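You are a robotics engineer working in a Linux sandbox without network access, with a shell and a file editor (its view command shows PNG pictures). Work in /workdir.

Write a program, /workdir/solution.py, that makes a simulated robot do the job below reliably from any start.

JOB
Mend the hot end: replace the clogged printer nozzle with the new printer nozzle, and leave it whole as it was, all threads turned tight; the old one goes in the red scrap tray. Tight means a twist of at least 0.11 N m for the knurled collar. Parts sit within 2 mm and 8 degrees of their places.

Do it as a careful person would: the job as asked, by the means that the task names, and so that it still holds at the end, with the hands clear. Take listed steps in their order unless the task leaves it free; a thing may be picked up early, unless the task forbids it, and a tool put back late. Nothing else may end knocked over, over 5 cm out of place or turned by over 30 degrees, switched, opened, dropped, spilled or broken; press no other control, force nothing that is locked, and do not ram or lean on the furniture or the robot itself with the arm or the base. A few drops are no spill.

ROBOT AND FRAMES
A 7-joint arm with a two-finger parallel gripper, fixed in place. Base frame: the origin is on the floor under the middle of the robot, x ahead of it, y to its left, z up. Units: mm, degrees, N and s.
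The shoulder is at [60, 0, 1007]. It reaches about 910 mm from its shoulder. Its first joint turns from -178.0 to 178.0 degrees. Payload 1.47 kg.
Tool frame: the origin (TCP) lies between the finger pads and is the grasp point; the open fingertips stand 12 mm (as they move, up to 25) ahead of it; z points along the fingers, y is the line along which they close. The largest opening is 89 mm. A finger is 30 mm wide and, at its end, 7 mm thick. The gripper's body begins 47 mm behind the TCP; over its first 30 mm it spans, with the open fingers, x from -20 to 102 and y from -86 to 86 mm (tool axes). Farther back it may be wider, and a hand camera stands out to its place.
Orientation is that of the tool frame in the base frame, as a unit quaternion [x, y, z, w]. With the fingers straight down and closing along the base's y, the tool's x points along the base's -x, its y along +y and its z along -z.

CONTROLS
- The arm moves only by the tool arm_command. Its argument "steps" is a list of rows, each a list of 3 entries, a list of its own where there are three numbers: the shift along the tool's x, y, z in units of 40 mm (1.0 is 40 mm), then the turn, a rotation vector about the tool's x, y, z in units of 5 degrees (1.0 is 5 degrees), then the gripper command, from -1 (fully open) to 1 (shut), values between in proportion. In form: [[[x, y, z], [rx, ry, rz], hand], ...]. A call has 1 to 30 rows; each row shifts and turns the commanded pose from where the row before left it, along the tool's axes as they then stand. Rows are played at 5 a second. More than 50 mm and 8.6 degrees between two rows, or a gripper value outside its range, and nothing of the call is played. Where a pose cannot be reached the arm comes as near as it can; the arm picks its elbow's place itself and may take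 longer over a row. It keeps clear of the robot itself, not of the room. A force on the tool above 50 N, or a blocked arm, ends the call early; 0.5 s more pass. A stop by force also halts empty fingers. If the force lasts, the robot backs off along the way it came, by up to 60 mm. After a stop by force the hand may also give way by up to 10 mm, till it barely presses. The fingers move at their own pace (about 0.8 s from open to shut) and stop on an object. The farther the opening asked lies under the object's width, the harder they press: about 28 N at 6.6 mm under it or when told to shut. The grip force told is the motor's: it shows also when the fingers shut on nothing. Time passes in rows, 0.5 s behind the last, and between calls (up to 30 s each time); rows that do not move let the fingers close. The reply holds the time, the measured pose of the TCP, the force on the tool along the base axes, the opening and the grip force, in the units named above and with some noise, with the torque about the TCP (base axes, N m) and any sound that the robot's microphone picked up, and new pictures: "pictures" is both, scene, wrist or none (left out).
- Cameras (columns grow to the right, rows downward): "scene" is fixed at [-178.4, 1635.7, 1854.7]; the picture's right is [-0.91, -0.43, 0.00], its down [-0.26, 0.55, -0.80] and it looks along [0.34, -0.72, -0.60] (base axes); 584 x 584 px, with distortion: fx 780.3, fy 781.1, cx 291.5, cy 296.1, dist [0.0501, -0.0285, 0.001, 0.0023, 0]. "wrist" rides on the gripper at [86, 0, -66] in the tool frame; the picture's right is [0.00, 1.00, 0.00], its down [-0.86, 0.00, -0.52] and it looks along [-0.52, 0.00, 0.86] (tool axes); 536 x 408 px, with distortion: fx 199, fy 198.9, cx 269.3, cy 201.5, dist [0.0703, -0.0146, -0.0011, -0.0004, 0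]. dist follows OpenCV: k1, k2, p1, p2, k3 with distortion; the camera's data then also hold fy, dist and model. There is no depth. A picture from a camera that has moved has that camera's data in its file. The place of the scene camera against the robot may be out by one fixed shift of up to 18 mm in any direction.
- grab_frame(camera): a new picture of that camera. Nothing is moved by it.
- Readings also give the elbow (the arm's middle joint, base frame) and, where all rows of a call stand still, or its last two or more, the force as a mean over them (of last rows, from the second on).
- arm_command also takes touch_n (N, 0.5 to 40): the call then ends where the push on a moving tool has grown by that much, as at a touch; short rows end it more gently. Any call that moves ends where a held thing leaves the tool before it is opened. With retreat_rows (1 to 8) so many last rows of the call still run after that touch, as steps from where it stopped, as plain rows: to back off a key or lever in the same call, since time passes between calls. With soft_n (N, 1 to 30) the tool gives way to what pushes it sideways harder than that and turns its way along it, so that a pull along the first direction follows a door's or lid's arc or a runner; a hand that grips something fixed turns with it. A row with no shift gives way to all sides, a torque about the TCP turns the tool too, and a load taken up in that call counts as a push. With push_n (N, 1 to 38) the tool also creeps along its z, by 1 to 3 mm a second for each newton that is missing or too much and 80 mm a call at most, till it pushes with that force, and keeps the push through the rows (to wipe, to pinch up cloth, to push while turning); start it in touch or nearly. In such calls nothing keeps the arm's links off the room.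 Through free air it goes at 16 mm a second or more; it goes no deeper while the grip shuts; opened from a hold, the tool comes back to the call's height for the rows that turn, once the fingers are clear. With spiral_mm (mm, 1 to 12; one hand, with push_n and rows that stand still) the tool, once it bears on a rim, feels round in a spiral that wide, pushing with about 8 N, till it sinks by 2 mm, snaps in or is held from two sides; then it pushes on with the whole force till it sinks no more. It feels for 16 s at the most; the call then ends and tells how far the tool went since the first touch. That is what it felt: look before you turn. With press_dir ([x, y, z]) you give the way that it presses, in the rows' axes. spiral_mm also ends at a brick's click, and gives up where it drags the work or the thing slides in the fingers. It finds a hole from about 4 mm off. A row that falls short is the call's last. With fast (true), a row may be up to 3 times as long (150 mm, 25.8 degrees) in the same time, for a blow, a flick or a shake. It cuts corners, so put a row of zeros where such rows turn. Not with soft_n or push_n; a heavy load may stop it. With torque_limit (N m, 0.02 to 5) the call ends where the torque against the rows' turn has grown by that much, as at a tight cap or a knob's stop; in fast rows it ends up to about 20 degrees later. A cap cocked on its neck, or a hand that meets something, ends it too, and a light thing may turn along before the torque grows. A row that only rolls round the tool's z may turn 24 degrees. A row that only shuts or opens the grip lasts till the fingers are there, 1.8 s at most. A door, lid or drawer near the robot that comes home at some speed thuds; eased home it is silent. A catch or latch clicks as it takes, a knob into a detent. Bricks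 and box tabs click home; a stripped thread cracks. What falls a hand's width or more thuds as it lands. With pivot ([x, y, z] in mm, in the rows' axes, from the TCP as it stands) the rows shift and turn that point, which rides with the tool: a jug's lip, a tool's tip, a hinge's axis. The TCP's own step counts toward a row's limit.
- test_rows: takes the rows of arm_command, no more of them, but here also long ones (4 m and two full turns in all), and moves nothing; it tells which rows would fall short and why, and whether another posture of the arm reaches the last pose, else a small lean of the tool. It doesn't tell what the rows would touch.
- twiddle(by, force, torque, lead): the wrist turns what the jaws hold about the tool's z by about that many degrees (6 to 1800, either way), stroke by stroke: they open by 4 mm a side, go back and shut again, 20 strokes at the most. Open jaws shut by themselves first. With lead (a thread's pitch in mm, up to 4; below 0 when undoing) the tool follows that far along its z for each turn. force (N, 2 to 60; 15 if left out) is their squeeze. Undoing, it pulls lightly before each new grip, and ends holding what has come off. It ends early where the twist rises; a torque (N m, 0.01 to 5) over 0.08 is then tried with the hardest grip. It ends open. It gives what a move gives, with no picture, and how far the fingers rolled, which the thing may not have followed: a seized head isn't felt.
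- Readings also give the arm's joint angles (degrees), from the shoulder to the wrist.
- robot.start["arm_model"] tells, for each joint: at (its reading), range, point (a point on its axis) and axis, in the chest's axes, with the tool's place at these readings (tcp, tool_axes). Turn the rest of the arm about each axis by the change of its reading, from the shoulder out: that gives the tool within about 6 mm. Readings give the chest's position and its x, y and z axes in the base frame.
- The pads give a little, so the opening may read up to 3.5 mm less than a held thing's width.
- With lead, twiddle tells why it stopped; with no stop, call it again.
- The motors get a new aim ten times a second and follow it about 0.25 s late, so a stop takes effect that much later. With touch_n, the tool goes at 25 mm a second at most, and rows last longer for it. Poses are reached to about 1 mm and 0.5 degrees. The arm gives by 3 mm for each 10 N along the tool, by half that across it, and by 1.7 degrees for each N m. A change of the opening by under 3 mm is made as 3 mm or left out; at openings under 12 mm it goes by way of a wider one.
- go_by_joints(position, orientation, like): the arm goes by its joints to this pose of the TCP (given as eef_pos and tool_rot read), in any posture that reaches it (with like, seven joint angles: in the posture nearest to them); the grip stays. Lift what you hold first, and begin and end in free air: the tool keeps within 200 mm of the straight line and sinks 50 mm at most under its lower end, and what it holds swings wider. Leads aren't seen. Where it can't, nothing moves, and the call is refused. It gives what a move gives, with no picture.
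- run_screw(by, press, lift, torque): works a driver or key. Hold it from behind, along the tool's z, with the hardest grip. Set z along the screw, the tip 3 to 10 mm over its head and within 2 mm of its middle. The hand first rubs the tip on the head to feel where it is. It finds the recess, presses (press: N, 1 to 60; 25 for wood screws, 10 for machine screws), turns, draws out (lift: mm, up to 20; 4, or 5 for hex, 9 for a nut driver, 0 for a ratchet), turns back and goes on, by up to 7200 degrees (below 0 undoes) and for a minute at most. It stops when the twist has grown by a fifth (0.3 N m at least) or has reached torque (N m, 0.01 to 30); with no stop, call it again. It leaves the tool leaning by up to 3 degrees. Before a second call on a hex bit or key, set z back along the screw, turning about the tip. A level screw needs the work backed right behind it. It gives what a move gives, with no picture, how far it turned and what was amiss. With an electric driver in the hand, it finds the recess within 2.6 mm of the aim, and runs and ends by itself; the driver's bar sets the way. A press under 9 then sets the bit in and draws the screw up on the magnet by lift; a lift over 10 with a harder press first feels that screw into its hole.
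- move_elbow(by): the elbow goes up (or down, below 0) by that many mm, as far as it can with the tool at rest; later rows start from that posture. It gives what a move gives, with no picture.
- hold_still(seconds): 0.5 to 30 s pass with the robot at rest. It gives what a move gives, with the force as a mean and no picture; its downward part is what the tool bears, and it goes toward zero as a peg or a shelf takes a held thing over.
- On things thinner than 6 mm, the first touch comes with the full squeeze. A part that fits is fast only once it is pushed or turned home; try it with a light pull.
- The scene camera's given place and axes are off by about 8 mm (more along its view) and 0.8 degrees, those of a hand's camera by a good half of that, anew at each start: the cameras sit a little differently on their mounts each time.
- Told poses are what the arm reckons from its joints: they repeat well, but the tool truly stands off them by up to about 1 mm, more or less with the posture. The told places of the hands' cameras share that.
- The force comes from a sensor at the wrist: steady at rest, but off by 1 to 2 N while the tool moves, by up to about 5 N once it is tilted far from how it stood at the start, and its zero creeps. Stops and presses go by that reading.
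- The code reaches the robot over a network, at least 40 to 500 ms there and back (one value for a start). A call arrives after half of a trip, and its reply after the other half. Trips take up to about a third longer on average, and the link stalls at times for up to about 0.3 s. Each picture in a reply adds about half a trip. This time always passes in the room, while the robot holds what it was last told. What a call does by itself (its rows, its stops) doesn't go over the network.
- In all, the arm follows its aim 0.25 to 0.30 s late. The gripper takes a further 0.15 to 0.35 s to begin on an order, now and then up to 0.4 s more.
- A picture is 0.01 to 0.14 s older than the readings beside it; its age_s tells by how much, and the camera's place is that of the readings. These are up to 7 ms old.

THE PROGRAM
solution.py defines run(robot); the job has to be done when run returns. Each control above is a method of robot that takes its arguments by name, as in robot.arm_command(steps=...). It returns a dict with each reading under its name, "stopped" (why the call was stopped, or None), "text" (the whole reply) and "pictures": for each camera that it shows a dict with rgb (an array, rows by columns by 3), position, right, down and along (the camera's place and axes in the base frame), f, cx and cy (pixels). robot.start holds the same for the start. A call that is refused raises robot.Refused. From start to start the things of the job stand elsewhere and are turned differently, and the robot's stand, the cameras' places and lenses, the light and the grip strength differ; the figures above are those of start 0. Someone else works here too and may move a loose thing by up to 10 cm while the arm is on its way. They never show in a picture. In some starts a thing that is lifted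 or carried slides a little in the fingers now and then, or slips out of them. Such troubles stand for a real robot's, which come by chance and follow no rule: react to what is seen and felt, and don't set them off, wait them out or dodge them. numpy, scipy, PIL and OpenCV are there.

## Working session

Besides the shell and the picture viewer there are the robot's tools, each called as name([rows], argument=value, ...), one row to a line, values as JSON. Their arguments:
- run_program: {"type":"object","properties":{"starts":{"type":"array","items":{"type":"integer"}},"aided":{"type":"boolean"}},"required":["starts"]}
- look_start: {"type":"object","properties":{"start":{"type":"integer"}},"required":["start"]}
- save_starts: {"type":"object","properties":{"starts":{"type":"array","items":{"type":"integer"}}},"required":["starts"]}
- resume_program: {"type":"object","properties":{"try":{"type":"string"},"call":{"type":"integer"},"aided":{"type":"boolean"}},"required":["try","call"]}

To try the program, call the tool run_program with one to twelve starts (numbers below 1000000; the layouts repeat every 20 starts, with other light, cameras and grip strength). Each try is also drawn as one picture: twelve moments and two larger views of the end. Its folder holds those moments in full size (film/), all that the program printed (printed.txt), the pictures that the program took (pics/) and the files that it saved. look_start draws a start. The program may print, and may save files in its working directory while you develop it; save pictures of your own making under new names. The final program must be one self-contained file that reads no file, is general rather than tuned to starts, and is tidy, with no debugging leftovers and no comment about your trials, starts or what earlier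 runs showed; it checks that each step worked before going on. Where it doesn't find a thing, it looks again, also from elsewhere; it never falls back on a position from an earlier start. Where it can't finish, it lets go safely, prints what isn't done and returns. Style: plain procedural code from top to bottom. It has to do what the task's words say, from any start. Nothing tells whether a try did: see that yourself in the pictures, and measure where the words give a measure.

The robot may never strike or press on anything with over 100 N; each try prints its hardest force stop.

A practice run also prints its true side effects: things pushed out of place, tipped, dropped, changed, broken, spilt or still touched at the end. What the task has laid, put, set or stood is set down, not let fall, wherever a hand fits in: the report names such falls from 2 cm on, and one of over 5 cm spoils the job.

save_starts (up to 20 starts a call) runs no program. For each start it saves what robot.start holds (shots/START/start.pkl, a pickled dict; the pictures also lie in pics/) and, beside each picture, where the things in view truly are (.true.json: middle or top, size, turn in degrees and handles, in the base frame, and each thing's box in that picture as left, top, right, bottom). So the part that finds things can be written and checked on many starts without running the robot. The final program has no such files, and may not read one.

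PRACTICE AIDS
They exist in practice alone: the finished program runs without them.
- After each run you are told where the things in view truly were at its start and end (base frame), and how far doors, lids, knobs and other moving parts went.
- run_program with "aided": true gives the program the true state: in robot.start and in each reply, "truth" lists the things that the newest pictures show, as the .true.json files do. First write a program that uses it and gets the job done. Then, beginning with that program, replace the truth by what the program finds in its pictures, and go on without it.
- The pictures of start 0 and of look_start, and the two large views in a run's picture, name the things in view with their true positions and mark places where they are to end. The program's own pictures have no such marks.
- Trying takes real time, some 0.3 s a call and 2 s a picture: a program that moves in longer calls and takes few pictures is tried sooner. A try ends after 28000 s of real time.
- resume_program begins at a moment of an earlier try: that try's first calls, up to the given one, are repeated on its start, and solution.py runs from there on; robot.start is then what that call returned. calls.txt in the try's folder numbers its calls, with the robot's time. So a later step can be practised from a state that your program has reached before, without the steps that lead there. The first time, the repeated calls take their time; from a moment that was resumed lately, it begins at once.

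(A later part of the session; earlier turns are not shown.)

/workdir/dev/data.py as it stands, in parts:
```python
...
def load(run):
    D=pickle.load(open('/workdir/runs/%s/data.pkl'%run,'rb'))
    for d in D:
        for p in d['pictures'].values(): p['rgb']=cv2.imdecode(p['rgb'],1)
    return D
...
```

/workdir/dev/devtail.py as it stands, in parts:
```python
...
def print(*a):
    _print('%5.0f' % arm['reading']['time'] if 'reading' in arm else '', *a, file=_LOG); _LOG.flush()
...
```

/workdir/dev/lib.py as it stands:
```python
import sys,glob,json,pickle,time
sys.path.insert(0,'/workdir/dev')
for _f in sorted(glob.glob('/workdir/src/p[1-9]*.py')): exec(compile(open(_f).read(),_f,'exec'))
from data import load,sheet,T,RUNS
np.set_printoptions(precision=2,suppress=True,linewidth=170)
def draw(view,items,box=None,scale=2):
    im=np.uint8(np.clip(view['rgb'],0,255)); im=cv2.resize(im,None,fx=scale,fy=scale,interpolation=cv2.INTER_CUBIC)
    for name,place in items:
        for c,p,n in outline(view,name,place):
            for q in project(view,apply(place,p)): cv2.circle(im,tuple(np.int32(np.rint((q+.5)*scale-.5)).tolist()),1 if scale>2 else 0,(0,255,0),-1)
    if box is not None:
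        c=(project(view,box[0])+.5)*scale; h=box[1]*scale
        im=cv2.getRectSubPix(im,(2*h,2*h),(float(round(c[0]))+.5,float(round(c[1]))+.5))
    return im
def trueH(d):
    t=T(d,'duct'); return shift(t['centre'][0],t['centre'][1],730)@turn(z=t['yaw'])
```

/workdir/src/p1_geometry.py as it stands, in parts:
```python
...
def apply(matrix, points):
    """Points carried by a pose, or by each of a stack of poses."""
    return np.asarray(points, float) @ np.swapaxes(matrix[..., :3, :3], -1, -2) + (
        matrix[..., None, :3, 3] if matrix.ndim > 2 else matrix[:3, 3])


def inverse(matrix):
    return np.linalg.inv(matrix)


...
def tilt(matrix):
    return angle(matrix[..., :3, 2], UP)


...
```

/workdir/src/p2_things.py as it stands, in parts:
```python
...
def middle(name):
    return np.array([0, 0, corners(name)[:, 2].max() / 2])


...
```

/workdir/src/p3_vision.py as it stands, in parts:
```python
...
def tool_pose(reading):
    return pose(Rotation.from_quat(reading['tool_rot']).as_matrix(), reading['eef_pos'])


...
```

run_program(starts=[35,36,37,38])

```text
start 35: the program ran to its end; ended at 611 s after 252 calls; force stops 0; side effects: none; picture: runs/019_start35/film.png
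truly, at the start (base frame, mm): new printer nozzle middle [439.0, -358.0, 756.0], turned 113.0 degrees; blue silicone sock middle [350.0, -460.0, 791.0], turned 180.0 degrees; orange cooling duct middle [350.0, -460.0, 798.0], turned 180.0 degrees; clogged printer nozzle middle [350.0, -460.0, 793.0], turned 180.0 degrees; red scrap tray top [152.0, -404.0, 734.0], turned 160.0 degrees; nozzle stand middle [610.0, -470.0, 748.0], turned 180.0 degrees; red scrap tray middle [152.0, -404.0, 741.0], turned 160.0 degrees
truly, at the end (base frame, mm): new printer nozzle middle [469.0, -340.0, 739.0], turned 88.0 degrees; blue silicone sock middle [351.0, -340.0, 744.0], turned -180.0 degrees; knurled collar middle [521.0, -331.0, 736.0], turned -175.0 degrees; orange cooling duct middle [480.0, -431.0, 748.0], turned 180.0 degrees; clogged printer nozzle middle [150.0, -402.0, 760.0], turned 175.0 degrees; red scrap tray top [152.0, -404.0, 734.0], turned 160.0 degrees; nozzle stand middle [610.0, -470.0, 748.0], turned 180.0 degrees; hot end leaflet middle [575.0, -716.0, 850.0], turned -180.0 degrees; red scrap tray middle [152.0, -404.0, 741.0], turned 160.0 degrees

refit tray 0.77 [ 1.2 -1.5  0.2]
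set down old nozzle 0.3
refit old nozzle 0.84 [ 0.7 -0.2  0. ]
take new nozzle 0.01 tilt 0 lean 0.0 [-0.  -0.  60.4] 34
refit new nozzle 0.96 [-0.   0.3  0. ]
refit new nozzle 0.91 [-0.4  0.1  0.1]
in hand new nozzle 0.56 4.0 [ 1.6 -0.1  0.2] [ 0.1  5.1 -0.4]
early new nozzle 29.8 [ 0.9  0.4 29.8]
Trying to put in the new nozzle: the new nozzle does not go on.
in hand new nozzle 0.43 1.4 [-0.9 -0.2  0. ] [ 0.1 -0.8 -1.4]
set down new nozzle -1.0
on axis new nozzle [0.1  0.09 0.1  0.12 0.11 0.18 0.17 0.1  0.09 0.13 0.13 0.15] [-0.   0.1 27.5]
inspect new nozzle [-118. -121.    9.] [(0.76, 96, 1), (0.76, 96, 0), (0.65, 86, 2), (0.59, 96, 3)]
refit duct 0.95 [ 0.4 -0.1 -0. ]
refit sock 0.99 [ 0.2 -0.5 -0. ]
refit collar 0.92 [ 0.4 -0.  -0. ]
Trying to put in the new nozzle: the new nozzle can not be taken as it lies.
on axis new nozzle [0.08 0.03 0.09 0.12 0.11 0.18 0.16 0.11 0.12 0.15 0.14 0.16] [-0.  -0.  27.4]
inspect new nozzle [-118. -121.    9.] [(0.75, 96, 0), (0.75, 96, 1), (0.75, 96, 2), (0.67, 95, 9)]
refit duct 0.96 [-0.  -0.1 -0. ]
refit sock 1.0 [-0.1  0.3  0. ]
refit collar 0.92 [-0.1 -0.1 -0.1]
Trying to put in the new nozzle: the new nozzle can not be taken as it lies.
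on axis new nozzle [0.08 0.03 0.09 0.12 0.11 0.19 0.21 0.11 0.11 0.15 0.15 0.14] [ 0.   0.1 28.5]
inspect new nozzle [-118. -121.    9.] [(0.79, 96, 0), (0.78, 96, 1), (0.69, 86, 2), (0.6, 96, 3)]
refit duct 0.97 [ 0.2 -0.1 -0. ]
refit sock 0.99 [0. 0. 0.]
refit collar 0.91 [-0.   0.3 -0.1]
Trying to put in the new nozzle: the new nozzle can not be taken as it lies.
on axis new nozzle [0.08 0.07 0.1  0.12 0.11 0.18 0.18 0.11 0.11 0.15 0.15 0.15] [-0.  -0.1 27.8]
inspect new nozzle [-120. -121.    7.] [(0.82, 97, 1), (0.74, 97, 8), (0.72, 94, 9), (0.71, 94, 12)]
refit duct 0.95 [-0.2  0.3 -0. ]
refit sock 1.0 [ 0.1 -0.1  0. ]
refit collar 0.91 [-0.1 -0.4 -0.1]
Trying to put in the new nozzle: the new nozzle can not be taken as it lies.
on axis new nozzle [0.08 0.09 0.1  0.13 0.13 0.19 0.19 0.11 0.13 0.16 0.15 0.15] [-0.   0.1 27.2]
inspect new nozzle [-118. -121.    9.] [(0.77, 97, 0), (0.76, 97, 1), (0.68, 96, 7), (0.67, 94, 16)]
refit duct 0.94 [ 0.3 -0.1 -0. ]
refit sock 0.99 [-0.4 -0.1 -0. ]
refit collar 0.91 [-0.1  0.3 -0. ]
Trying to put in the new nozzle: the new nozzle can not be taken as it lies.
Not done: put in the new nozzle; screw the collar tight; put on the sock; press on the duct; see that the clogged nozzle is still in the tray.

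start 36: the program ran to its end; ended at 1625 s after 646 calls; force stops 0; side effects: none; picture: runs/019_start36/film.png
truly, at the start (base frame, mm): new printer nozzle middle [251.0, 478.0, 756.0], turned -169.0 degrees; blue silicone sock middle [410.0, 500.0, 791.0], turned -90.0 degrees; orange cooling duct middle [410.0, 500.0, 798.0], turned -90.0 degrees; clogged printer nozzle middle [410.0, 500.0, 793.0], turned -90.0 degrees; red scrap tray top [308.0, 294.0, 734.0], turned -120.0 degrees; red scrap tray middle [308.0, 294.0, 741.0], turned -120.0 degrees; control unit leaflet middle [631.0, 315.0, 863.0], turned 90.0 degrees
truly, at the end (base frame, mm): new printer nozzle middle [410.0, 500.0, 793.0], turned -168.0 degrees; blue silicone sock middle [408.0, 369.0, 744.0], turned -91.0 degrees; knurled collar middle [289.0, 432.0, 737.0], turned 165.0 degrees; orange cooling duct middle [291.0, 552.0, 748.0], turned -90.0 degrees; clogged printer nozzle middle [304.0, 294.0, 760.0], turned -90.0 degrees; red scrap tray top [308.0, 294.0, 734.0], turned -120.0 degrees; red scrap tray middle [308.0, 294.0, 741.0], turned -120.0 degrees; nozzle stand middle [420.0, 760.0, 748.0], turned -90.0 degrees; control unit leaflet middle [631.0, 315.0, 863.0], turned 90.0 degrees; hot end leaflet middle [597.0, 721.0, 850.0], turned -89.0 degrees
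8. ]
inspect collar [  69. -121.    6.] [(0.92, 179, 1), (0.92, 179, 2), (0.92, 179, 0), (0.77, 1, 3)]
take collar 1.75 tilt 179 lean 1.0 [  0.    0.  -18.3] 50
refit collar 0.84 [-0.3 -0.5  0.1]
refit collar 0.84 [-0.1  0.2  0.3]
in hand collar 0.49 5.0 [0.1 0.  3. ] [-0.1  8.  -0.1]
set down collar -0.5
on axis collar [0.   0.2  0.22 0.12 0.1  0.1  0.09] [-0.1  0.   7.8]
inspect collar [  69. -120.    6.] [(0.92, 179, 2), (0.92, 179, 1), (0.92, 179, 0), (0.77, 1, 4)]
Trying to screw the collar tight: the collar can not be taken as it lies.
on axis collar [0.   0.22 0.23 0.12 0.13 0.09 0.06] [-0.   0.   8.1]
inspect collar [  69. -120.    6.] [(0.92, 179, 1), (0.92, 179, 0), (0.92, 179, 2), (0.77, 2, 4)]
refit duct 0.94 [-0.4 -0.1  0. ]
refit sock 0.99 [-0.1  0.5 -0. ]
refit old nozzle 0.97 [-0.   0.3  0. ]
take collar 1.71 tilt 179 lean 1.0 [  0.    0.  -15.3] 50
refit collar 0.85 [-0.  -0.3  0.1]
refit collar 0.84 [-0.2  0.3  0.1]
in hand collar 0.47 4.6 [-0.   0.   2.6] [-0.1  7.9  0.5]
set down collar 0.1
on axis collar [0.   0.24 0.22 0.13 0.12 0.1  0.09] [-0.  -0.1  4.9]
inspect collar [  69. -120.    6.] [(0.93, 179, 0), (0.93, 179, 1), (0.93, 179, 2), (0.78, 2, 4)]
take collar 1.77 tilt 179 lean 1.0 [  0.    0.  -18.3] 50
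refit collar 0.85 [-0.4 -0.3  0.2]
refit collar 0.84 [-0.1 -0.1  0.2]
in hand collar 0.48 5.3 [-0.2  0.1  3.3] [-0.1  7.6 -0.4]
set down collar -0.0
on axis collar [0.   0.21 0.21 0.11 0.12 0.09 0.05] [-0. -0.  8.]
inspect collar [  68. -121.    6.] [(0.92, 179, 1), (0.92, 179, 2), (0.91, 179, 0), (0.78, 2, 3)]
take collar 1.78 tilt 179 lean 1.0 [  0.    0.  -18.3] 50
refit collar 0.84 [-0.5 -0.1  0.1]
refit collar 0.84 [0.  0.  0.2]
in hand collar 0.49 4.9 [-0.1  0.1  3. ] [-0.1  7.7  0.8]
set down collar -0.0
on axis collar [0.   0.22 0.21 0.12 0.11 0.1  0.09] [-0.1 -0.   5.4]
inspect collar [  69. -121.    6.] [(0.92, 179, 0), (0.92, 179, 1), (0.92, 179, 2), (0.77, 1, 4)]
take collar 1.74 tilt 179 lean 1.0 [  0.    0.  -18.3] 50
refit collar 0.84 [-0.3 -0.2  0.2]
refit collar 0.84 [0.1 0.2 0.2]
in hand collar 0.47 4.8 [-0.1 -0.   2.9] [-0.1  7.6  1.2]
set down collar -0.4
on axis collar [0.   0.21 0.21 0.1  0.12 0.08 0.05] [-0.1 -0.   4.9]
inspect collar [  68. -121.    6.] [(0.93, 179, 0), (0.93, 179, 2), (0.92, 179, 1), (0.79, 2, 3)]
Trying to screw the collar tight: the collar can not be taken as it lies.
Not done: screw the collar tight; put on the sock; press on the duct; see that the clogged nozzle is still in the tray.

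start 37: the program ran to its end; ended at 783 s after 336 calls; force stops 0; side effects: none; picture: runs/019_start37/film.png
truly, at the start (base frame, mm): new printer nozzle middle [458.0, -423.0, 756.0], turned -32.0 degrees; blue silicone sock middle [350.0, -460.0, 791.0], turned -180.0 degrees; orange cooling duct middle [350.0, -460.0, 798.0], turned -180.0 degrees; clogged printer nozzle middle [350.0, -460.0, 793.0], turned -180.0 degrees; red scrap tray middle [70.0, -353.0, 741.0], turned -146.0 degrees; nozzle stand middle [610.0, -470.0, 748.0], turned -180.0 degrees; control unit leaflet middle [165.0, -681.0, 863.0], turned 0.0 degrees
truly, at the end (base frame, mm): new printer nozzle middle [350.0, -460.0, 793.0], turned 177.0 degrees; blue silicone sock middle [350.0, -461.0, 791.0], turned 179.0 degrees; orange cooling duct middle [350.0, -460.0, 798.0], turned 180.0 degrees; clogged printer nozzle middle [71.0, -350.0, 760.0], turned 139.0 degrees; red scrap tray top [70.0, -353.0, 734.0], turned -146.0 degrees; red scrap tray middle [70.0, -353.0, 741.0], turned -146.0 degrees; skate bearing middle [-202.0, -470.0, 750.0], turned 124.0 degrees; yellow axle pin middle [-224.0, -361.0, 745.0], turned -180.0 degrees; control unit leaflet middle [165.0, -681.0, 863.0], turned 0.0 degrees; skate bearing middle [-248.0, -470.0, 750.0], turned 124.0 degrees; yellow axle pin middle [-270.0, -361.0, 745.0], turned -180.0 degrees; pin board middle [-270.0, -360.0, 736.0], turned -180.0 degrees; bearing stand middle [-270.0, -470.0, 741.0], turned -180.0 degrees; skate bearing middle [-294.0, -470.0, 750.0], turned 123.0 degrees; yellow axle pin middle [-316.0, -361.0, 745.0], turned -180.0 degrees
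(0.77, 98, 2), (0.76, 97, 0), (0.75, 97, 8)]
take new nozzle 1.83 tilt 98 lean 0.0 [ 0.  25.  46.3] 34
refit new nozzle 0.84 [-0.6  0.   0. ]
refit new nozzle 0.76 [-0.4 -0.9  0. ]
in hand new nozzle 0.79 0.9 [0.1 0.1 0. ] [-0.   1.8 -0.2]
set down new nozzle -0.5
on axis new nozzle [0.1  0.1  0.06 0.09 0.09 0.12 0.17 0.08 0.08 0.09 0.11 0.08] [ 0.  -0.1 30.1]
inspect new nozzle [-134.  -28.    9.] [(0.82, 98, 1), (0.81, 98, 0), (0.81, 98, 2), (0.74, 98, 7)]
take new nozzle 1.85 tilt 98 lean 0.0 [ 0.  25.  46.3] 34
refit new nozzle 0.83 [-0.6 -0.3  0. ]
refit new nozzle 0.78 [-0.5 -0.3  0. ]
in hand new nozzle 0.7 1.2 [ 0.1  0.2 -0.2] [-0.   1.3 -2.1]
set down new nozzle -1.1
on axis new nozzle [0.11 0.12 0.08 0.08 0.09 0.13 0.15 0.07 0.09 0.14 0.1  0.1 ] [ 0.   0.  29.4]
inspect new nozzle [-132.  -32.    7.] [(0.76, 99, 1), (0.73, 95, 7), (0.72, 95, 8), (0.72, 95, 10)]
take new nozzle 9.39 tilt 99 lean 61.0 [ -0.  -22.5  52.4] 34
refit new nozzle 0.81 [0.4 0.6 0. ]
refit new nozzle 0.62 [-0.5  0.1  0. ]
in hand new nozzle 0.87 2.2 [-0.1  0.5 -0.7] [-0.1 -2.   4.7]
early new nozzle 9.4 [0.4 0.4 9.4]
insert new nozzle -0.9 [ 1.1  1.  -0.9]
on axis new nozzle [0.8  0.81 0.16 0.05 0.13 0.15 0.1  0.04 0.06 0.09 0.08 0.07] [0.1 0.1 0.6]
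take collar 0.55 tilt 0 lean 0.0 [-0.  -0.  28.3] 50
refit collar 0.97 [-0.1  0.2 -0. ]
refit collar 0.96 [-0.  -0.1 -0. ]
in hand collar 0.97 0.8 [-0.4 -0.1  0.4] [-0.  -0.4 -1.1]
insert collar 0.8 [-0.1  0.1  3.8]
on axis collar [0.78 0.78 0.29 0.34 0.34 0.07 0.08] [0.  0.1 2.6]
twiddle [350.9, -460.4, 818.7] : 1074.0 strokes: 8 stopped: the twist at the wrist rose to the torque asked for
on axis collar [0.87 0.86 0.35 0.34 0.28 0.1  0.06] [-0.   0.1 -0.3]
take sock 0.0 tilt 0 lean 0.0 [-0.  -0.  36.3] 58
refit sock 0.99 [ 0.1 -0.2 -0. ]
refit sock 0.94 [-0.3  0.2 -0.1]
in hand sock 0.56 1.2 [-0.6 -0.   0.7] [-0.1  0.7  0.5]
insert sock -0.4 [-0.2 -0.6 -0.4]
on axis sock [0.89 0.89 0.29 0.17 0.17 0.2  0.2  0.19 0.04 0.08] [-0.  -0.5 -0.4]
take duct 0.8 tilt 0 lean 0.0 [-0.   0.  42.9] 70
refit duct 0.98 [ 0.1 -0.  -0.1]
refit duct 0.98 [-0.4 -0.  -0.2]
in hand duct 0.99 0.8 [ 0.4 -0.   0.3] [-0.2 -0.2 -0.2]
early duct 7.2 [-0.1  0.3  8.2]
insert duct -0.2 [-1.2  0.3  0.8]
on axis duct [0.99 0.99 0.99 0.26 0.15 0.13 0.08 0.08 0.08] [-0.   0.4  0.7]
press True [-1.4  2.2 19.3] [-0.6 -0.3 -1.2]
on axis duct [0.99 0.99 0.99 0.27 0.15 0.12 0.08 0.09 0.07] [-0.3 -0.   0.1]
refit old nozzle 0.96 [0.2 0.1 0. ]
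The hot end is mended.

start 38: the program ran to its end; ended at 536 s after 205 calls; force stops 0; side effects: none; picture: runs/019_start38/film.png
truly, at the start (base frame, mm): new printer nozzle middle [599.0, -28.0, 756.0], turned -157.0 degrees; blue silicone sock middle [608.0, -113.0, 791.0], turned -135.0 degrees; orange cooling duct middle [608.0, -113.0, 798.0], turned -135.0 degrees; clogged printer nozzle middle [608.0, -113.0, 793.0], turned -135.0 degrees; red scrap tray top [419.0, -168.0, 734.0], turned -170.0 degrees; yellow axle pin middle [132.0, -449.0, 745.0], turned -135.0 degrees; skate bearing middle [225.0, -510.0, 750.0], turned 169.0 degrees; skate bearing middle [193.0, -543.0, 750.0], turned 169.0 degrees; yellow axle pin middle [100.0, -481.0, 745.0], turned -135.0 degrees; pin board middle [99.0, -481.0, 736.0], turned -135.0 degrees; bearing stand middle [177.0, -559.0, 741.0], turned -135.0 degrees; skate bearing middle [160.0, -576.0, 750.0], turned 168.0 degrees; red scrap tray middle [419.0, -168.0, 741.0], turned -170.0 degrees; skate bearing middle [129.0, -607.0, 751.0], turned -135.0 degrees; turntable leaflet middle [328.0, -703.0, 863.0], turned -135.0 degrees; control unit leaflet middle [634.0, -400.0, 863.0], turned 45.0 degrees
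truly, at the end (base frame, mm): new printer nozzle middle [608.0, -113.0, 793.0], turned -155.0 degrees; blue silicone sock middle [609.0, -113.0, 791.0], turned -133.0 degrees; orange cooling duct middle [608.0, -113.0, 798.0], turned -135.0 degrees; clogged printer nozzle middle [417.0, -168.0, 760.0], turned -125.0 degrees; red scrap tray top [419.0, -168.0, 734.0], turned -170.0 degrees; red scrap tray middle [419.0, -168.0, 741.0], turned -170.0 degrees; control unit leaflet middle [634.0, -400.0, 863.0], turned 45.0 degrees; skate bearing middle [225.0, -510.0, 750.0], turned 169.0 degrees; yellow axle pin middle [132.0, -449.0, 745.0], turned -135.0 degrees
inspect new nozzle [-53. -66.  26.] [(0.92, 0, 0), (0.91, 0, 1), (0.91, 0, 2), (0.22, 79, 4)]
take duct 0.8 tilt 0 lean 0.0 [-0.   0.  42.9] 70
in hand duct 0.98 0.4 [-0.2  0.   0.1] [-0.1 -0.2 -0. ]
set down duct -0.1
refit duct 0.97 [ 0.1 -0.4 -0.1]
take sock 0.0 tilt 0 lean 0.0 [-0.  -0.  36.3] 58
in hand sock 0.96 0.5 [-0.2  0.1 -0. ] [ 0.3 -0.5 -0.5]
set down sock -0.5
refit sock 0.98 [ 0.  -0.8 -0.1]
twiddle [607.8, -112.8, 820.6] : -850.0 strokes: 6
twiddle [608.1, -113.2, 826.6] : -360.0 strokes: 3 stopped: it has come off its thread and is still held
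in hand collar 0.98 0.9 [-0.1  0.   0.7] [ 0.1 -1.  -0.4]
set down collar -0.0
refit collar 0.95 [ 0.9  0.  -0.1]
take old nozzle 0.02 tilt 0 lean 0.0 [-0.  -0.  60.4] 34
in hand old nozzle 0.98 1.4 [1.  0.1 0.4] [ 0.1 -0.8  0.2]
refit tray 0.85 [1.3 0.6 0.1]
set down old nozzle 2.1
refit old nozzle 0.97 [-0.7  0.2  0. ]
take new nozzle 0.0 tilt 0 lean 0.0 [-0.  -0.  60.4] 34
refit new nozzle 0.94 [-0.1  0.1 -0. ]
refit new nozzle 0.92 [ 0.  -0.3 -0. ]
in hand new nozzle 0.76 1.0 [ 0.4  0.  -0.5] [-0.3 -1.  -0.5]
insert new nozzle -0.0 [ 0.6  0.4 -0. ]
on axis new nozzle [0.77 0.77 0.17 0.09 0.13 0.09 0.09 0.05 0.07 0.07 0.1  0.1 ] [ 0.2 -0.1 -0.1]
take collar 0.54 tilt 0 lean 0.0 [-0.  -0.  28.3] 50
refit collar 0.96 [ 0.1 -0.2 -0. ]
refit collar 0.94 [-0.   0.2 -0.1]
in hand collar 0.98 1.2 [-0.7  0.1  0.6] [-0.  -0.9  0.8]
insert collar 0.4 [0.1 0.1 3.4]
on axis collar [0.77 0.78 0.29 0.32 0.28 0.07 0.06] [-0.   0.1  2.3]
twiddle [608.3, -113.5, 819.1] : 1078.0 strokes: 8 stopped: the twist at the wrist rose to the torque asked for
on axis collar [0.85 0.85 0.33 0.29 0.07 0.08 0.05] [ 0.  -0.  -0.9]
take sock 0.0 tilt 0 lean 0.0 [-0.  -0.  36.3] 58
refit sock 0.98 [-0.1  0.  -0.1]
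refit sock 0.98 [-0.2  0.  -0. ]
in hand sock 0.48 1.0 [-0.7  0.   0.6] [-0.   0.2 -0.3]
insert sock -0.4 [ 0.3 -0.  -0.4]
on axis sock [0.87 0.86 0.31 0.16 0.26 0.26 0.26 0.08 0.04 0.03] [ 0.2 -0.1 -0.7]
take duct 0.8 tilt 0 lean 0.0 [-0.   0.  42.9] 70
refit duct 0.98 [ 0.  -0.2 -0.1]
refit duct 0.96 [-0.1 -0.3 -0. ]
in hand duct 0.9 0.5 [-0.3  0.   0.2] [-0.1 -0.1  0. ]
insert duct 0.1 [ 0.2 -0.1  1.1]
on axis duct [0.98 0.99 0.98 0.33 0.13 0.1  0.08 0.06 0.08] [ 0.2 -0.1  0.6]
press True [-3.2  0.7 26.5] [-0.8 -0.  -1.4]
on axis duct [0.97 0.96 0.97 0.27 0.11 0.11 0.07 0.06 0.06] [ 0.  -0.1 -0.2]
refit old nozzle 0.9 [ 0.1 -0.1  0. ]
The hot end is mended.
```

```bash
cd /workdir; ls runs/019_start35 runs/019_start35/pics | head -80; head -30 runs/019_start35/printed.txt | cut -c1-160; echo; head -60 runs/019_start36/printed.txt | cut -c1-140; echo; grep -n 'Trying' runs/019_start37/printed.txt
```

```text
runs/019_start35:
calls.txt
film
film.png
pics
printed.txt
solution.py

runs/019_start35/pics:
000_scene.json
000_scene.png
000_wrist.json
000_wrist.png
005_wrist.json
005_wrist.png
008_wrist.json
008_wrist.png
012_wrist.json
012_wrist.png
016_wrist.json
016_wrist.png
020_wrist.json
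020_wrist.png
024_wrist.json
024_wrist.png
028_wrist.json
028_wrist.png
031_wrist.json
031_wrist.png
037_wrist.json
037_wrist.png
041_wrist.json
041_wrist.png
056_wrist.json
056_wrist.png
063_wrist.json
063_wrist.png
075_wrist.json
075_wrist.png
081_wrist.json
081_wrist.png
095_wrist.json
095_wrist.png
101_wrist.json
101_wrist.png
111_wrist.json
111_wrist.png
119_wrist.json
119_wrist.png
120_wrist.json
120_wrist.png
124_wrist.json
124_wrist.png
127_wrist.json
127_wrist.png
132_wrist.json
132_wrist.png
144_wrist.json
144_wrist.png
155_wrist.json
155_wrist.png
159_wrist.json
159_wrist.png
162_wrist.json
162_wrist.png
167_wrist.json
167_wrist.png
171_wrist.json
171_wrist.png
174_wrist.json
174_wrist.png
178_wrist.json
178_wrist.png
185_wrist.json
185_wrist.png
188_wrist.json
188_wrist.png
191_wrist.json
191_wrist.png
195_wrist.json
inspect new nozzle [ -89. -102.   26.] [(0.96, 0, 0), (0.95, 0, 2), (0.95, 0, 1), (0.2, 98, 3)]
take duct 0.8 tilt 0 lean 0.0 [-0.   0.  42.9] 70
in hand duct 0.96 0.8 [-0.1 -0.1 -0.5] [-0.3  0.1 -0.1]
set down duct -0.5
refit duct 0.95 [-0.5  0.4 -0.1]
take sock 0.0 tilt 0 lean 0.0 [-0.  -0.  36.3] 58
in hand sock 0.92 0.3 [-0.  -0.1  0. ] [-0.  -0.3 -0.2]
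set down sock 0.2
refit sock 0.95 [ 0.2 -0.3 -0.1]
twiddle [349.9, -459.5, 819.2] : -820.0 strokes: 6
twiddle [350.2, -459.0, 825.5] : -390.0 strokes: 3 stopped: it has come off its thread and is still held
in hand collar 0.95 1.2 [-0.8 -0.2 -0.3] [ 0.  -0.5  0.9]
set down collar -0.3
refit collar 0.82 [ 0.4  0.7 -0.1]
take old nozzle 0.02 tilt 0 lean 0.0 [-0.  -0.  60.4] 34
in hand old nozzle 0.98 1.5 [ 1.  -0.1 -1.1] [ 0.1 -0.2  0.2]
refit tray 0.77 [ 1.2 -1.5  0.2]
set down old nozzle 0.3
refit old nozzle 0.84 [ 0.7 -0.2  0. ]
take new nozzle 0.01 tilt 0 lean 0.0 [-0.  -0.  60.4] 34
refit new nozzle 0.96 [-0.   0.3  0. ]
refit new nozzle 0.91 [-0.4  0.1  0.1]
in hand new nozzle 0.56 4.0 [ 1.6 -0.1  0.2] [ 0.1  5.1 -0.4]
early new nozzle 29.8 [ 0.9  0.4 29.8]
Trying to put in the new nozzle: the new nozzle does not go on.
in hand new nozzle 0.43 1.4 [-0.9 -0.2  0. ] [ 0.1 -0.8 -1.4]
set down new nozzle -1.0
on axis new nozzle [0.1  0.09 0.1  0.12 0.11 0.18 0.17 0.1  0.09 0.13 0.13 0.15] [-0.   0.1 27.5]
inspect new nozzle [-118. -121.    9.] [(0.76, 96, 1), (0.76, 96, 0), (0.65, 86, 2), (0.59, 96, 3)]
refit duct 0.95 [ 0.4 -0.1 -0. ]

inspect new nozzle [  22. -158.   26.] [(0.97, 1, 1), (0.96, 1, 2), (0.94, 1, 0), (0.24, 98, 3)]
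take duct 0.8 tilt 0 lean 0.0 [-0.   0.  42.9] 70
in hand duct 0.93 0.4 [-0.1 -0.   0.3] [-0.   0.1  0.1]
set down duct 0.0
refit duct 0.96 [-0.   0.1 -0.4]
take sock 0.0 tilt 0 lean 0.0 [-0.  -0.  36.3] 58
in hand sock 0.81 1.1 [-0.5 -0.1  0.6] [-0.1 -0.  -1.2]
set down sock -0.4
refit sock 0.94 [ 0.  -0.5 -0.2]
twiddle [409.5, 499.6, 821.0] : -870.0 strokes: 6
twiddle [410.3, 500.0, 827.2] : -360.0 strokes: 3 stopped: it has come off its thread and is still held
in hand collar 0.98 1.3 [-0.7 -0.1  0.7] [ 0.2 -1.  -0.5]
set down collar 0.4
refit collar 0.86 [0.1 0.6 0.1]
take old nozzle 0.0 tilt 0 lean 0.0 [-0.  -0.  60.4] 34
in hand old nozzle 0.98 1.3 [ 0.9 -0.1 -0.2] [ 0.2 -0.8  0.2]
refit tray 0.81 [ 2.9  0.  -0.1]
set down old nozzle 0.6
refit old nozzle 0.89 [-1.1  0.7 -0. ]
take new nozzle 0.03 tilt 1 lean 1.0 [-0.  -0.  60.4] 34
refit new nozzle 0.97 [-0.5 -0.3 -0. ]
refit new nozzle 0.88 [ 0.5 -0.1  0. ]
in hand new nozzle 0.76 1.4 [ 0.4  0.1 -0.4] [-0.3 -2.  -0.7]
insert new nozzle -0.6 [ 0.1  0.3 -0.6]
on axis new nozzle [0.79 0.8  0.15 0.06 0.13 0.14 0.04 0.1  0.12 0.08 0.09 0.09] [-0.2  0.1 -1. ]
take collar 0.45 tilt 0 lean 0.0 [-0.  -0.  28.3] 50
refit collar 0.12 [ 2.5  7.8 -0. ]
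Trying to screw the collar tight: the collar is not where it was.
on axis collar [0.   0.21 0.21 0.1  0.1  0.09 0.04] [-0.1  0.   8. ]
inspect collar [119. -44.   7.] [(0.94, 1, 2), (0.94, 1, 0), (0.94, 1, 1), (0.72, 179, 4)]
refit sock 0.98 [-0.1 -0.3  0. ]
refit old nozzle 0.93 [ 0.3 -0.   0. ]
take collar 1.29 tilt 1 lean 1.0 [-0.  -0.  28.3] 50
refit collar 0.9 [-0.3 -0.1  0.1]
refit collar 0.88 [ 0.3  0.  -0.1]
Trying to screw the collar tight: the collar slipped out of the fingers.
on axis collar [0.   0.24 0.23 0.12 0.11 0.09 0.05] [-0.1 -0.   4.7]
inspect collar [130. -50.   6.] [(0.95, 179, 0), (0.95, 179, 2), (0.95, 179, 1), (0.8, 2, 3)]
refit sock 0.99 [-0.1  0.3 -0. ]
refit old nozzle 0.93 [ 0.3 -0.1  0. ]
take collar 2.0 tilt 179 lean 1.0 [  0.    0.  -15.3] 50
refit collar 0.71 [ 0.2 -0.3  0. ]
refit collar 0.75 [-0.4 -0.1 -0.1]
in hand collar 0.48 4.6 [-0.4 -0.   3. ] [-0.1  6.3  0.5]
set down collar -0.9
on axis collar [0.   0.23 0.23 0.17 0.08 0.06 0.1 ] [-0.  -0.   7.7]
inspect collar [  69. -119.    6.] [(0.93, 179, 1), (0.92, 179, 2), (0.92, 179, 0), (0.78, 1, 4)]
take collar 1.73 tilt 179 lean 1.0 [  0.    0.  -18.3] 50
refit collar 0.84 [-0.2 -0.3  0.2]
refit collar 0.85 [0.  0.3 0.2]
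in hand collar 0.45 4.9 [-0.4 -0.   2.8] [-0.1  8.   1.7]
set down collar -0.6
on axis collar [0.   0.21 0.21 0.13 0.1  0.09 0.05] [-0.   0.   7.9]
inspect collar [  69. -120.    6.] [(0.92, 179, 2), (0.92, 179, 0), (0.92, 179, 1), (0.78, 2, 3)]
take collar 1.76 tilt 179 lean 1.0 [  0.    0.  -18.3] 50
refit collar 0.85 [-0.5 -0.5  0.2]
refit collar 0.84 [0.2 0.4 0.2]
Trying to screw the collar tight: the collar slipped out of the fingers.
on axis collar [0.   0.21 0.23 0.12 0.11 0.1  0.05] [-0.   0.   7.9]
inspect collar [  70. -120.    6.] [(0.93, 179, 2), (0.92, 179, 1), (0.92, 179, 0), (0.78, 2, 4)]

25:Trying to put in the new nozzle: the new nozzle does not go on.
```

View /workdir/runs/019_start35/film.png

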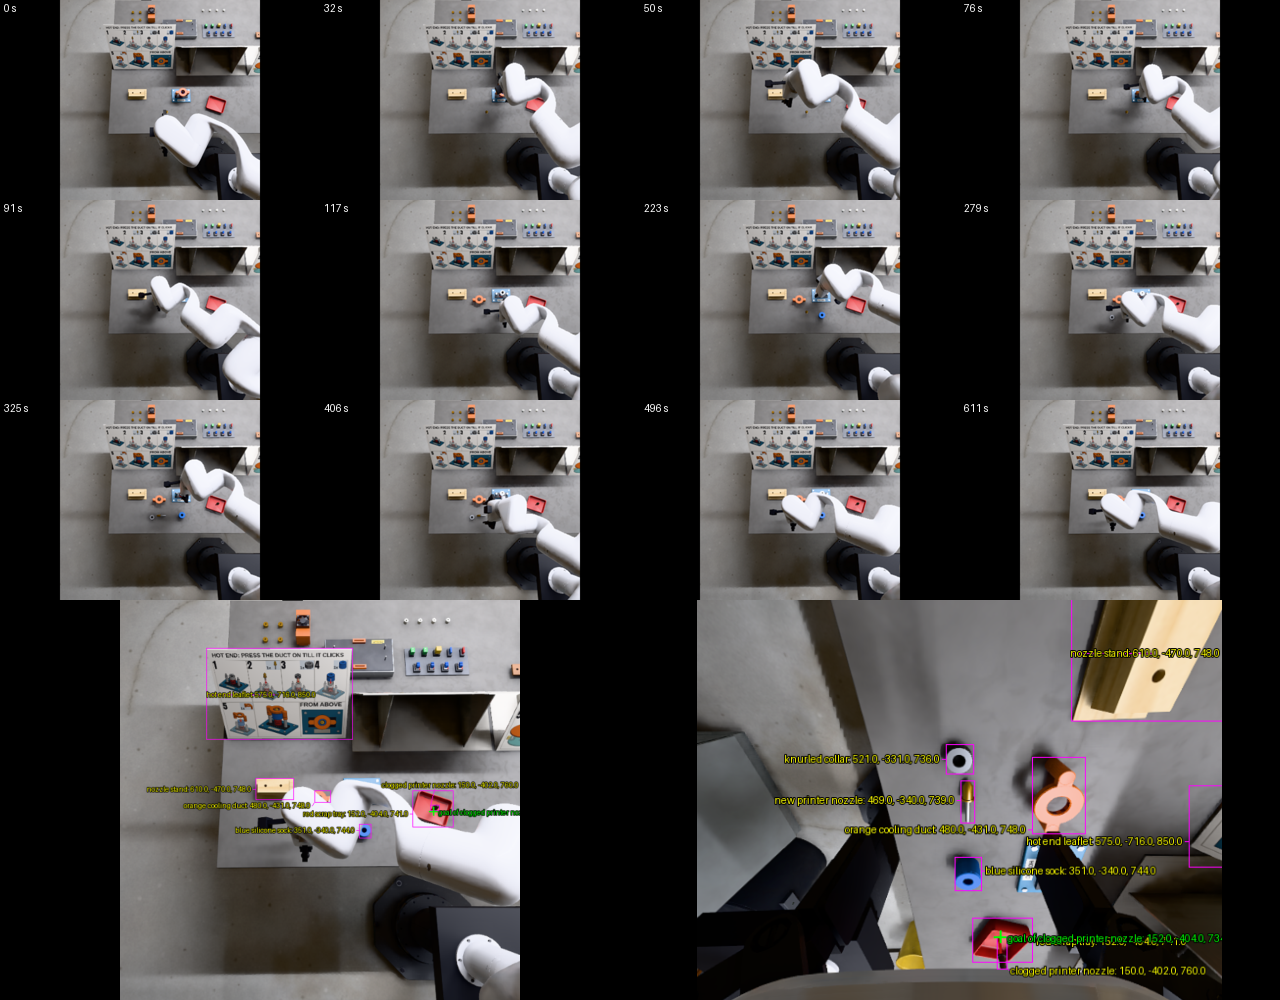

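```bash
cd /workdir; sed -n 20,30p runs/019_start37/printed.txt | cut -c1-150; awk -F'[ :]' '1' runs/019_start35/calls.txt | sed -n 120,160p | cut -c1-170; ls runs/019_start37/pics | grep png | tr '\n' ' '
```

```text
take new nozzle 0.02 tilt 0 lean 0.0 [-0.  -0.  60.4] 34
refit new nozzle 0.94 [-0.1  0.  -0. ]
refit new nozzle 0.96 [-0.6  0.2  0. ]
in hand new nozzle 0.64 3.3 [ 1.3 -0.1  0.6] [ 0.   4.1 -0.2]
early new nozzle 29.0 [ 0.  -0.1 29. ]
Trying to put in the new nozzle: the new nozzle does not go on.
in hand new nozzle 0.83 0.8 [-0.   0.  -0.5] [-0.1 -1.3  0.5]
set down new nozzle -0.7
on axis new nozzle [0.11 0.14 0.09 0.06 0.08 0.13 0.14 0.08 0.08 0.12 0.13 0.12] [ 0.  -0.  29.3]
inspect new nozzle [-163.  -25.    7.] [(0.75, 92, 2), (0.72, 90, 4), (0.72, 98, 9), (0.7, 94, 8)]
refit sock 1.0 [-0.2  0.   0. ]
120 312.6 s arm_command
121 313.9 s arm_command
122 315.9 s arm_command
123 317.2 s arm_command
124 319.3 s arm_command
125 321.0 s arm_command
126 321.1 s test_rows
127 324.4 s arm_command
128 325.4 s arm_command
129 325.7 s test_rows
130 329.0 s arm_command
131 329.9 s arm_command
132 331.1 s test_rows
133 333.6 s arm_command
134 334.5 s arm_command
135 334.7 s test_rows
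136 341.4 s arm_command
137 342.6 s arm_command
138 343.5 s arm_command
139 345.7 s test_rows
140 352.4 s arm_command
141 353.6 s arm_command
142 354.4 s arm_command
143 354.7 s test_rows
144 358.0 s arm_command
145 358.9 s arm_command
146 359.2 s test_rows
147 362.5 s arm_command
148 363.4 s arm_command
149 378.1 s arm_command
150 379.6 s arm_command
151 380.6 s arm_command
152 380.7 s test_rows
153 384.4 s arm_command
154 385.3 s arm_command
155 385.7 s test_rows
156 389.0 s arm_command
157 389.9 s arm_command
158 391.0 s test_rows
159 393.5 s arm_command
160 394.5 s arm_command
000_scene.png 000_wrist.png 005_wrist.png 008_wrist.png 012_wrist.png 016_wrist.png 020_wrist.png 024_wrist.png 028_wrist.png 031_wrist.png 036_wrist.png 041_wrist.png 056_wrist.png 062_wrist.png 074_wrist.png 080_wrist.png 094_wrist.png 100_wrist.png 112_wrist.png 120_wrist.png 121_wrist.png 126_wrist.png 128_wrist.png 133_wrist.png 144_wrist.png 155_wrist.png 159_wrist.png 162_wrist.png 165_wrist.png 169_wrist.png 172_wrist.png 177_wrist.png 179_wrist.png 184_wrist.png 193_wrist.png 196_wrist.png 199_wrist.png 202_wrist.png 207_wrist.png 209_wrist.png 214_wrist.png 223_wrist.png 226_wrist.png 229_wrist.png 232_wrist.png 237_wrist.png 239_wrist.png 243_wrist.png 252_wrist.png 255_wrist.png 258_wrist.png 261_wrist.png 268_wrist.png 270_wrist.png 275_wrist.png 285_wrist.png 289_wrist.png 291_wrist.png 295_wrist.png 302_wrist.png 312_wrist.png 316_wrist.png 318_wrist.png 322_wrist.png 331_wrist.png 335_wrist.png 338_wrist.png 342_wrist.png 351_wrist.png 371_wrist.png 374_wrist.png 375_wrist.png 
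```

```bash
cd /workdir; cat > dev/v1.py <<'E'
import cv2,numpy as np
ims=[]
for f in ['019_start35/pics/124','019_start35/pics/127','019_start35/pics/132','019_start35/pics/144','019_start37/pics/126','019_start37/pics/128','019_start37/pics/133','019_start37/pics/144']:
    im=cv2.imread('/workdir/runs/'+f+'_wrist.png'); h,w=im.shape[:2]
    c=im[h//2-20:h//2+100,w//2-50:w//2+50]
    c=cv2.resize(c,None,fx=3,fy=3,interpolation=cv2.INTER_CUBIC); cv2.putText(c,f[9:11]+' '+f[-3:],(3,15),0,.5,(0,0,255),1); ims.append(c)
cv2.imwrite('/workdir/dev/m.png',np.vstack([np.hstack(ims[:4]),np.hstack(ims[4:])]))
E
python3 dev/v1.py
```

```text
(no output)
```

View /workdir/dev/m.png

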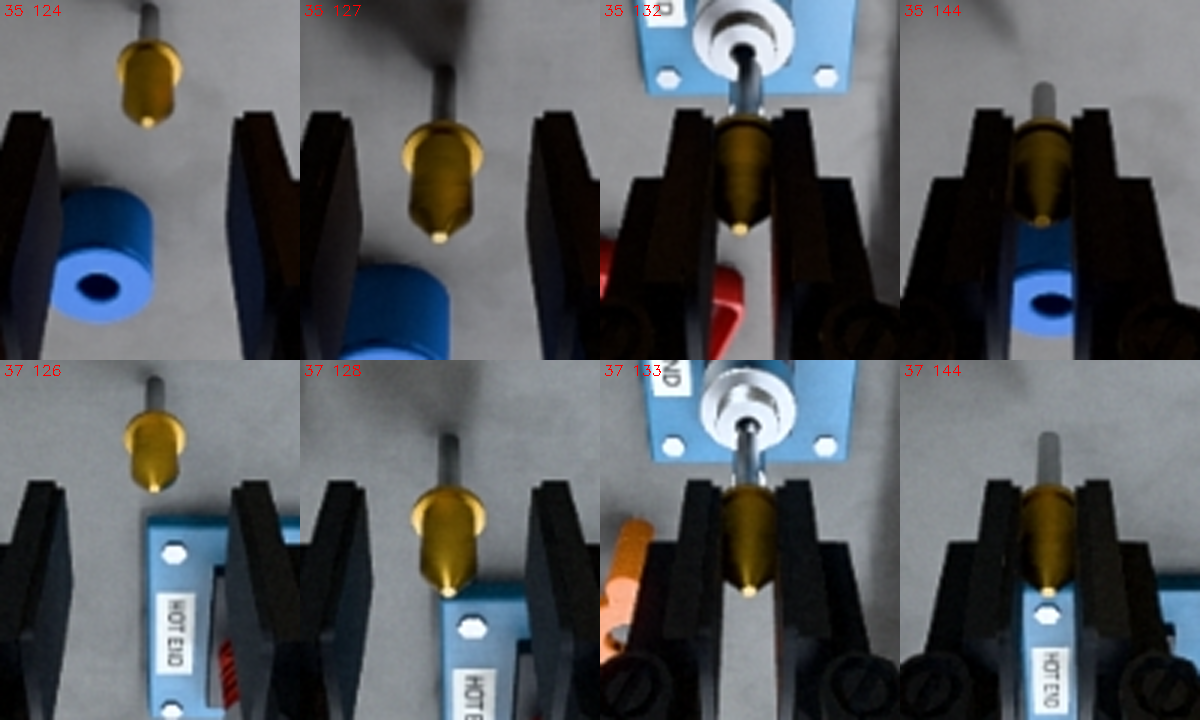

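```bash
cd /workdir/dev; cat data.py; ls ../runs | tr '\n' ' '; cat > v2.py <<'E'
from lib import *
import os
key={'old nozzle':'clogged','new nozzle':'new printer'}
for r in sorted(os.listdir('/workdir/runs')):
    if not os.path.exists('/workdir/runs/%s/data.pkl'%r) or r<'011': continue
    D=load(r)
    for i,d in enumerate(D):
        if not d.get('held') or 'truth' not in d: continue
        name,ih,w=d['held']
        ts=[t for t in d['truth'] if key.get(name,name) in t['name'] and 'centre' in t]
        if not ts: continue
        tool=tool_pose(d); p=tool@ih
        e=apply(inverse(tool),ts[0]['centre'])-apply(ih,middle(name))
        print(r,i,name,np.round(e,1),ts[0].get('tilt'),round(tilt(p),1))
print(ts[0])
E
python3 v2.py | awk '{print}' | cut -c1-200 | grep -v "duct\|sock" | tail -70
```

```text
import pickle, cv2, numpy as np
def load(run):
    D=pickle.load(open('/workdir/runs/%s/data.pkl'%run,'rb'))
    for d in D:
        for p in d['pictures'].values(): p['rgb']=cv2.imdecode(p['rgb'],1)
    return D
def sheet(ims,out,cols=3,scale=1.0):
    ims=[cv2.resize(i,None,fx=scale,fy=scale,interpolation=cv2.INTER_CUBIC) if scale!=1 else i for i in ims]
    h=max(i.shape[0] for i in ims); w=max(i.shape[1] for i in ims)
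    rows=(len(ims)+cols-1)//cols
    M=np.zeros((rows*h,cols*w,3),np.uint8)
    for k,i in enumerate(ims): M[k//cols*h:k//cols*h+i.shape[0],k%cols*w:k%cols*w+i.shape[1]]=i
    cv2.imwrite(out,M[:,:,::-1])
def proj0(p,P):
    X=(np.asarray(P,float)-p['position'])@np.array([p['right'],p['down'],p['along']]).T
    x,y=X[...,0]/X[...,2],X[...,1]/X[...,2]; k1,k2,p1,p2,k3=p['dist']; r2=x*x+y*y; g=1+r2*(k1+r2*(k2+r2*k3))
    return np.stack([p['f']*(x*g+2*p1*x*y+p2*(r2+2*x*x))+p['cx'],p['fy']*(y*g+p1*(r2+2*y*y)+2*p2*x*y)+p['cy']],-1)
def T(d,n): return next((t for t in d['truth'] if n in t['name'] and 'centre' in t),None)
def crop(d,n,half=40,size=320,cam='wrist'):
    p=d['pictures'][cam]; t=T(d,n)
    if t is None: return np.zeros((size,size,3),np.uint8)
    u,v=proj0(p,t['centre']); s=size/2/half
    M=np.array([[s,0,size/2-s*u],[0,s,size/2-s*v]])
    im=cv2.warpAffine(p['rgb'],M,(size,size),flags=cv2.INTER_CUBIC)
    cv2.putText(im,'%s t%s'%(d['tag'],t['tilt']),(3,12),0,.45,(255,255,0),1)
    return im
RUNS=['009_start0','009_start4','010_start1','010_start2','010_start5','010_start7','010_start8','010_start9','010_start12','010_start14']
002_start1 003_start3 004_start3 005_start3 006_start3 007_start3 008_start3 009_start0 009_start4 010_start1 010_start12 010_start14 010_start2 010_start5 010_start7 010_start8 010_start9 011_start8 012_start3 012_start8 013_start8 014_start8 015_start10 015_start3 015_start6 016_start10 017_start0 017_start1 017_start2 017_start4 018_start11 018_start13 018_start2 018_start5 018_start9 019_start35 019_start36 019_start37 019_start38 012_start3 12 collar [ 0.2 -0.4 -0.7] 1 0.0
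012_start8 12 collar [-1.   0.6  0.9] 1 0.3
012_start8 16 new nozzle [ 0.3  0.4 -1.5] 2 0.2
012_start8 20 collar [-0.4  0.5  0.3] 0 0.3
013_start8 12 collar [-0.9  0.4  0.7] 1 0.2
013_start8 16 new nozzle [-0.2  0.4 -0.9] 2 0.1
013_start8 20 collar [-0.1  0.2  0.4] 0 0.3
015_start10 14 collar [-0.1 -0.   0.8] 1 0.2
015_start10 16 old nozzle [0.9 0.3 0.2] 0 0.3
015_start10 21 new nozzle [ 0.9 -0.2  0.2] 1 0.1
015_start10 25 collar [ 0.7 -0.4  0.3] 0 0.2
015_start3 14 collar [-0.1 -0.7 -0.3] 1 0.3
015_start3 16 old nozzle [ 0.5 -0.3  0.9] 1 0.2
015_start3 21 new nozzle [ 1.9 -0.1 -0.8] 0 0.2
015_start3 25 collar [-0.2 -0.1  0.2] 0 0.0
015_start6 14 collar [ 0.4 -0.1  1.2] 1 0.1
015_start6 16 old nozzle [-0.5  0.5  0.1] 1 0.2
015_start6 21 new nozzle [-0.   0.2  0.9] 0 0.1
015_start6 30 collar [0.1 0.3 0.6] 1 0.2
017_start4 62 old nozzle [ 0.  -0.1 -1.4] 1 0.4
017_start4 74 new nozzle [0.3 0.2 0.1] 78 79.8
017_start4 87 new nozzle [-1.   1.1 -0.6] 2 0.3
017_start4 105 collar [-0.   0.5  0.1] 0 0.2
018_start9 31 old nozzle [ 0.5 -0.7  0.5] 0 0.2
018_start9 56 new nozzle [ 1.6 -0.  -0.3] 78 80.1
018_start9 68 new nozzle [ 1.4 -0.1 -0. ] 80 80.1
018_start9 80 new nozzle [ 1.8 -0.1 -0.2] 81 80.3
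018_start9 92 new nozzle [ 2.3  0.8 -1.2] 81 80.1
018_start9 116 new nozzle [ 2.   0.9 -1.5] 81 79.8
018_start9 128 new nozzle [ 1.6  0.9 -1.1] 78 80.2
018_start9 135 new nozzle [ 0.5  0.7 -0.3] 80 80.2
018_start9 147 new nozzle [ 1.4  1.1 -1.8] 80 80.2
018_start9 166 new nozzle [ 0.3  1.4 -0.5] 80 80.1
018_start9 178 new nozzle [ 2.   1.7 -2.7] 81 80.3
018_start9 185 new nozzle [ 0.1  1.6 -0.2] 79 79.9
018_start9 192 new nozzle [ 0.2  1.6 -0.3] 81 80.3
018_start9 206 new nozzle [-0.   1.1  0.2] 80 79.7
018_start9 218 new nozzle [ 0.4  1.9 -3. ] 82 80.2
018_start9 225 new nozzle [-0.4  1.7 -0.4] 81 80.1
018_start9 237 new nozzle [ 1.7  1.6 -2.8] 82 80.1
018_start9 251 new nozzle [-1.   2.   0.3] 82 80.4
{'name': 'new printer nozzle', 'centre': [264.0, 459.0, 753.0], 'size': [16.0, 16.0, 53.0], 'yaw': -137.0, 'tilt': 82, 'foot_top_z': [739.0, 767.0]}
```

```bash
cd /workdir; cp solution.py /tmp/final_019.py; cat > solution.py <<'E'
import numpy as np
from scipy.spatial.transform import Rotation
def run(robot):
    r=robot.arm_command(steps=[[[0,0,0],[0,0,0],1.0]],pictures='wrist')
    R=Rotation.from_quat(r['tool_rot']).as_matrix()
    for t in r['truth']:
        if 'new printer' in t['name']: print(t, np.round((np.array(t['centre'])-r['eef_pos'])@R,1), r['eef_pos'], r['finger_gap'], r['grasp_force'])
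E
sed -n 127,134p runs/019_start35/calls.txt; grep -c . runs/019_start35/calls.txt
```

```text
127 324.4 s arm_command
128 325.4 s arm_command
129 325.7 s test_rows
130 329.0 s arm_command
131 329.9 s arm_command
132 331.1 s test_rows
133 333.6 s arm_command
134 334.5 s arm_command
252
```

resume_program(try="019_start35", call=132, aided=true)

```text
start 35: the program ran to its end; ended at 333 s after 1 calls; force stops 0; side effects: none; picture: runs/020_start35/film.png
truly, at the start (base frame, mm): new printer nozzle middle [439.0, -358.0, 756.0], turned 113.0 degrees; blue silicone sock middle [350.0, -460.0, 791.0], turned 180.0 degrees; orange cooling duct middle [350.0, -460.0, 798.0], turned 180.0 degrees; clogged printer nozzle middle [350.0, -460.0, 793.0], turned 180.0 degrees; red scrap tray top [152.0, -404.0, 734.0], turned 160.0 degrees; nozzle stand middle [610.0, -470.0, 748.0], turned 180.0 degrees; red scrap tray middle [152.0, -404.0, 741.0], turned 160.0 degrees
truly, at the end (base frame, mm): new printer nozzle middle [469.0, -340.0, 739.0], turned 88.0 degrees; blue silicone sock middle [351.0, -340.0, 744.0], turned -180.0 degrees; knurled collar middle [521.0, -331.0, 736.0], turned -175.0 degrees; orange cooling duct middle [480.0, -431.0, 748.0], turned 180.0 degrees; nozzle stand middle [610.0, -470.0, 748.0], turned 180.0 degrees; red scrap tray middle [152.0, -404.0, 741.0], turned 160.0 degrees; hot end leaflet middle [575.0, -716.0, 850.0], turned -180.0 degrees
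{'name': 'new printer nozzle', 'centre': [469.0, -340.0, 739.0], 'size': [16.0, 16.0, 53.0], 'yaw': 88.0, 'tilt': 98, 'foot_top_z': [726.0, 752.0]} [ 19.6  -0.8 161.1] [448.8, -340.6, 900.0] 0.0 20.7
```

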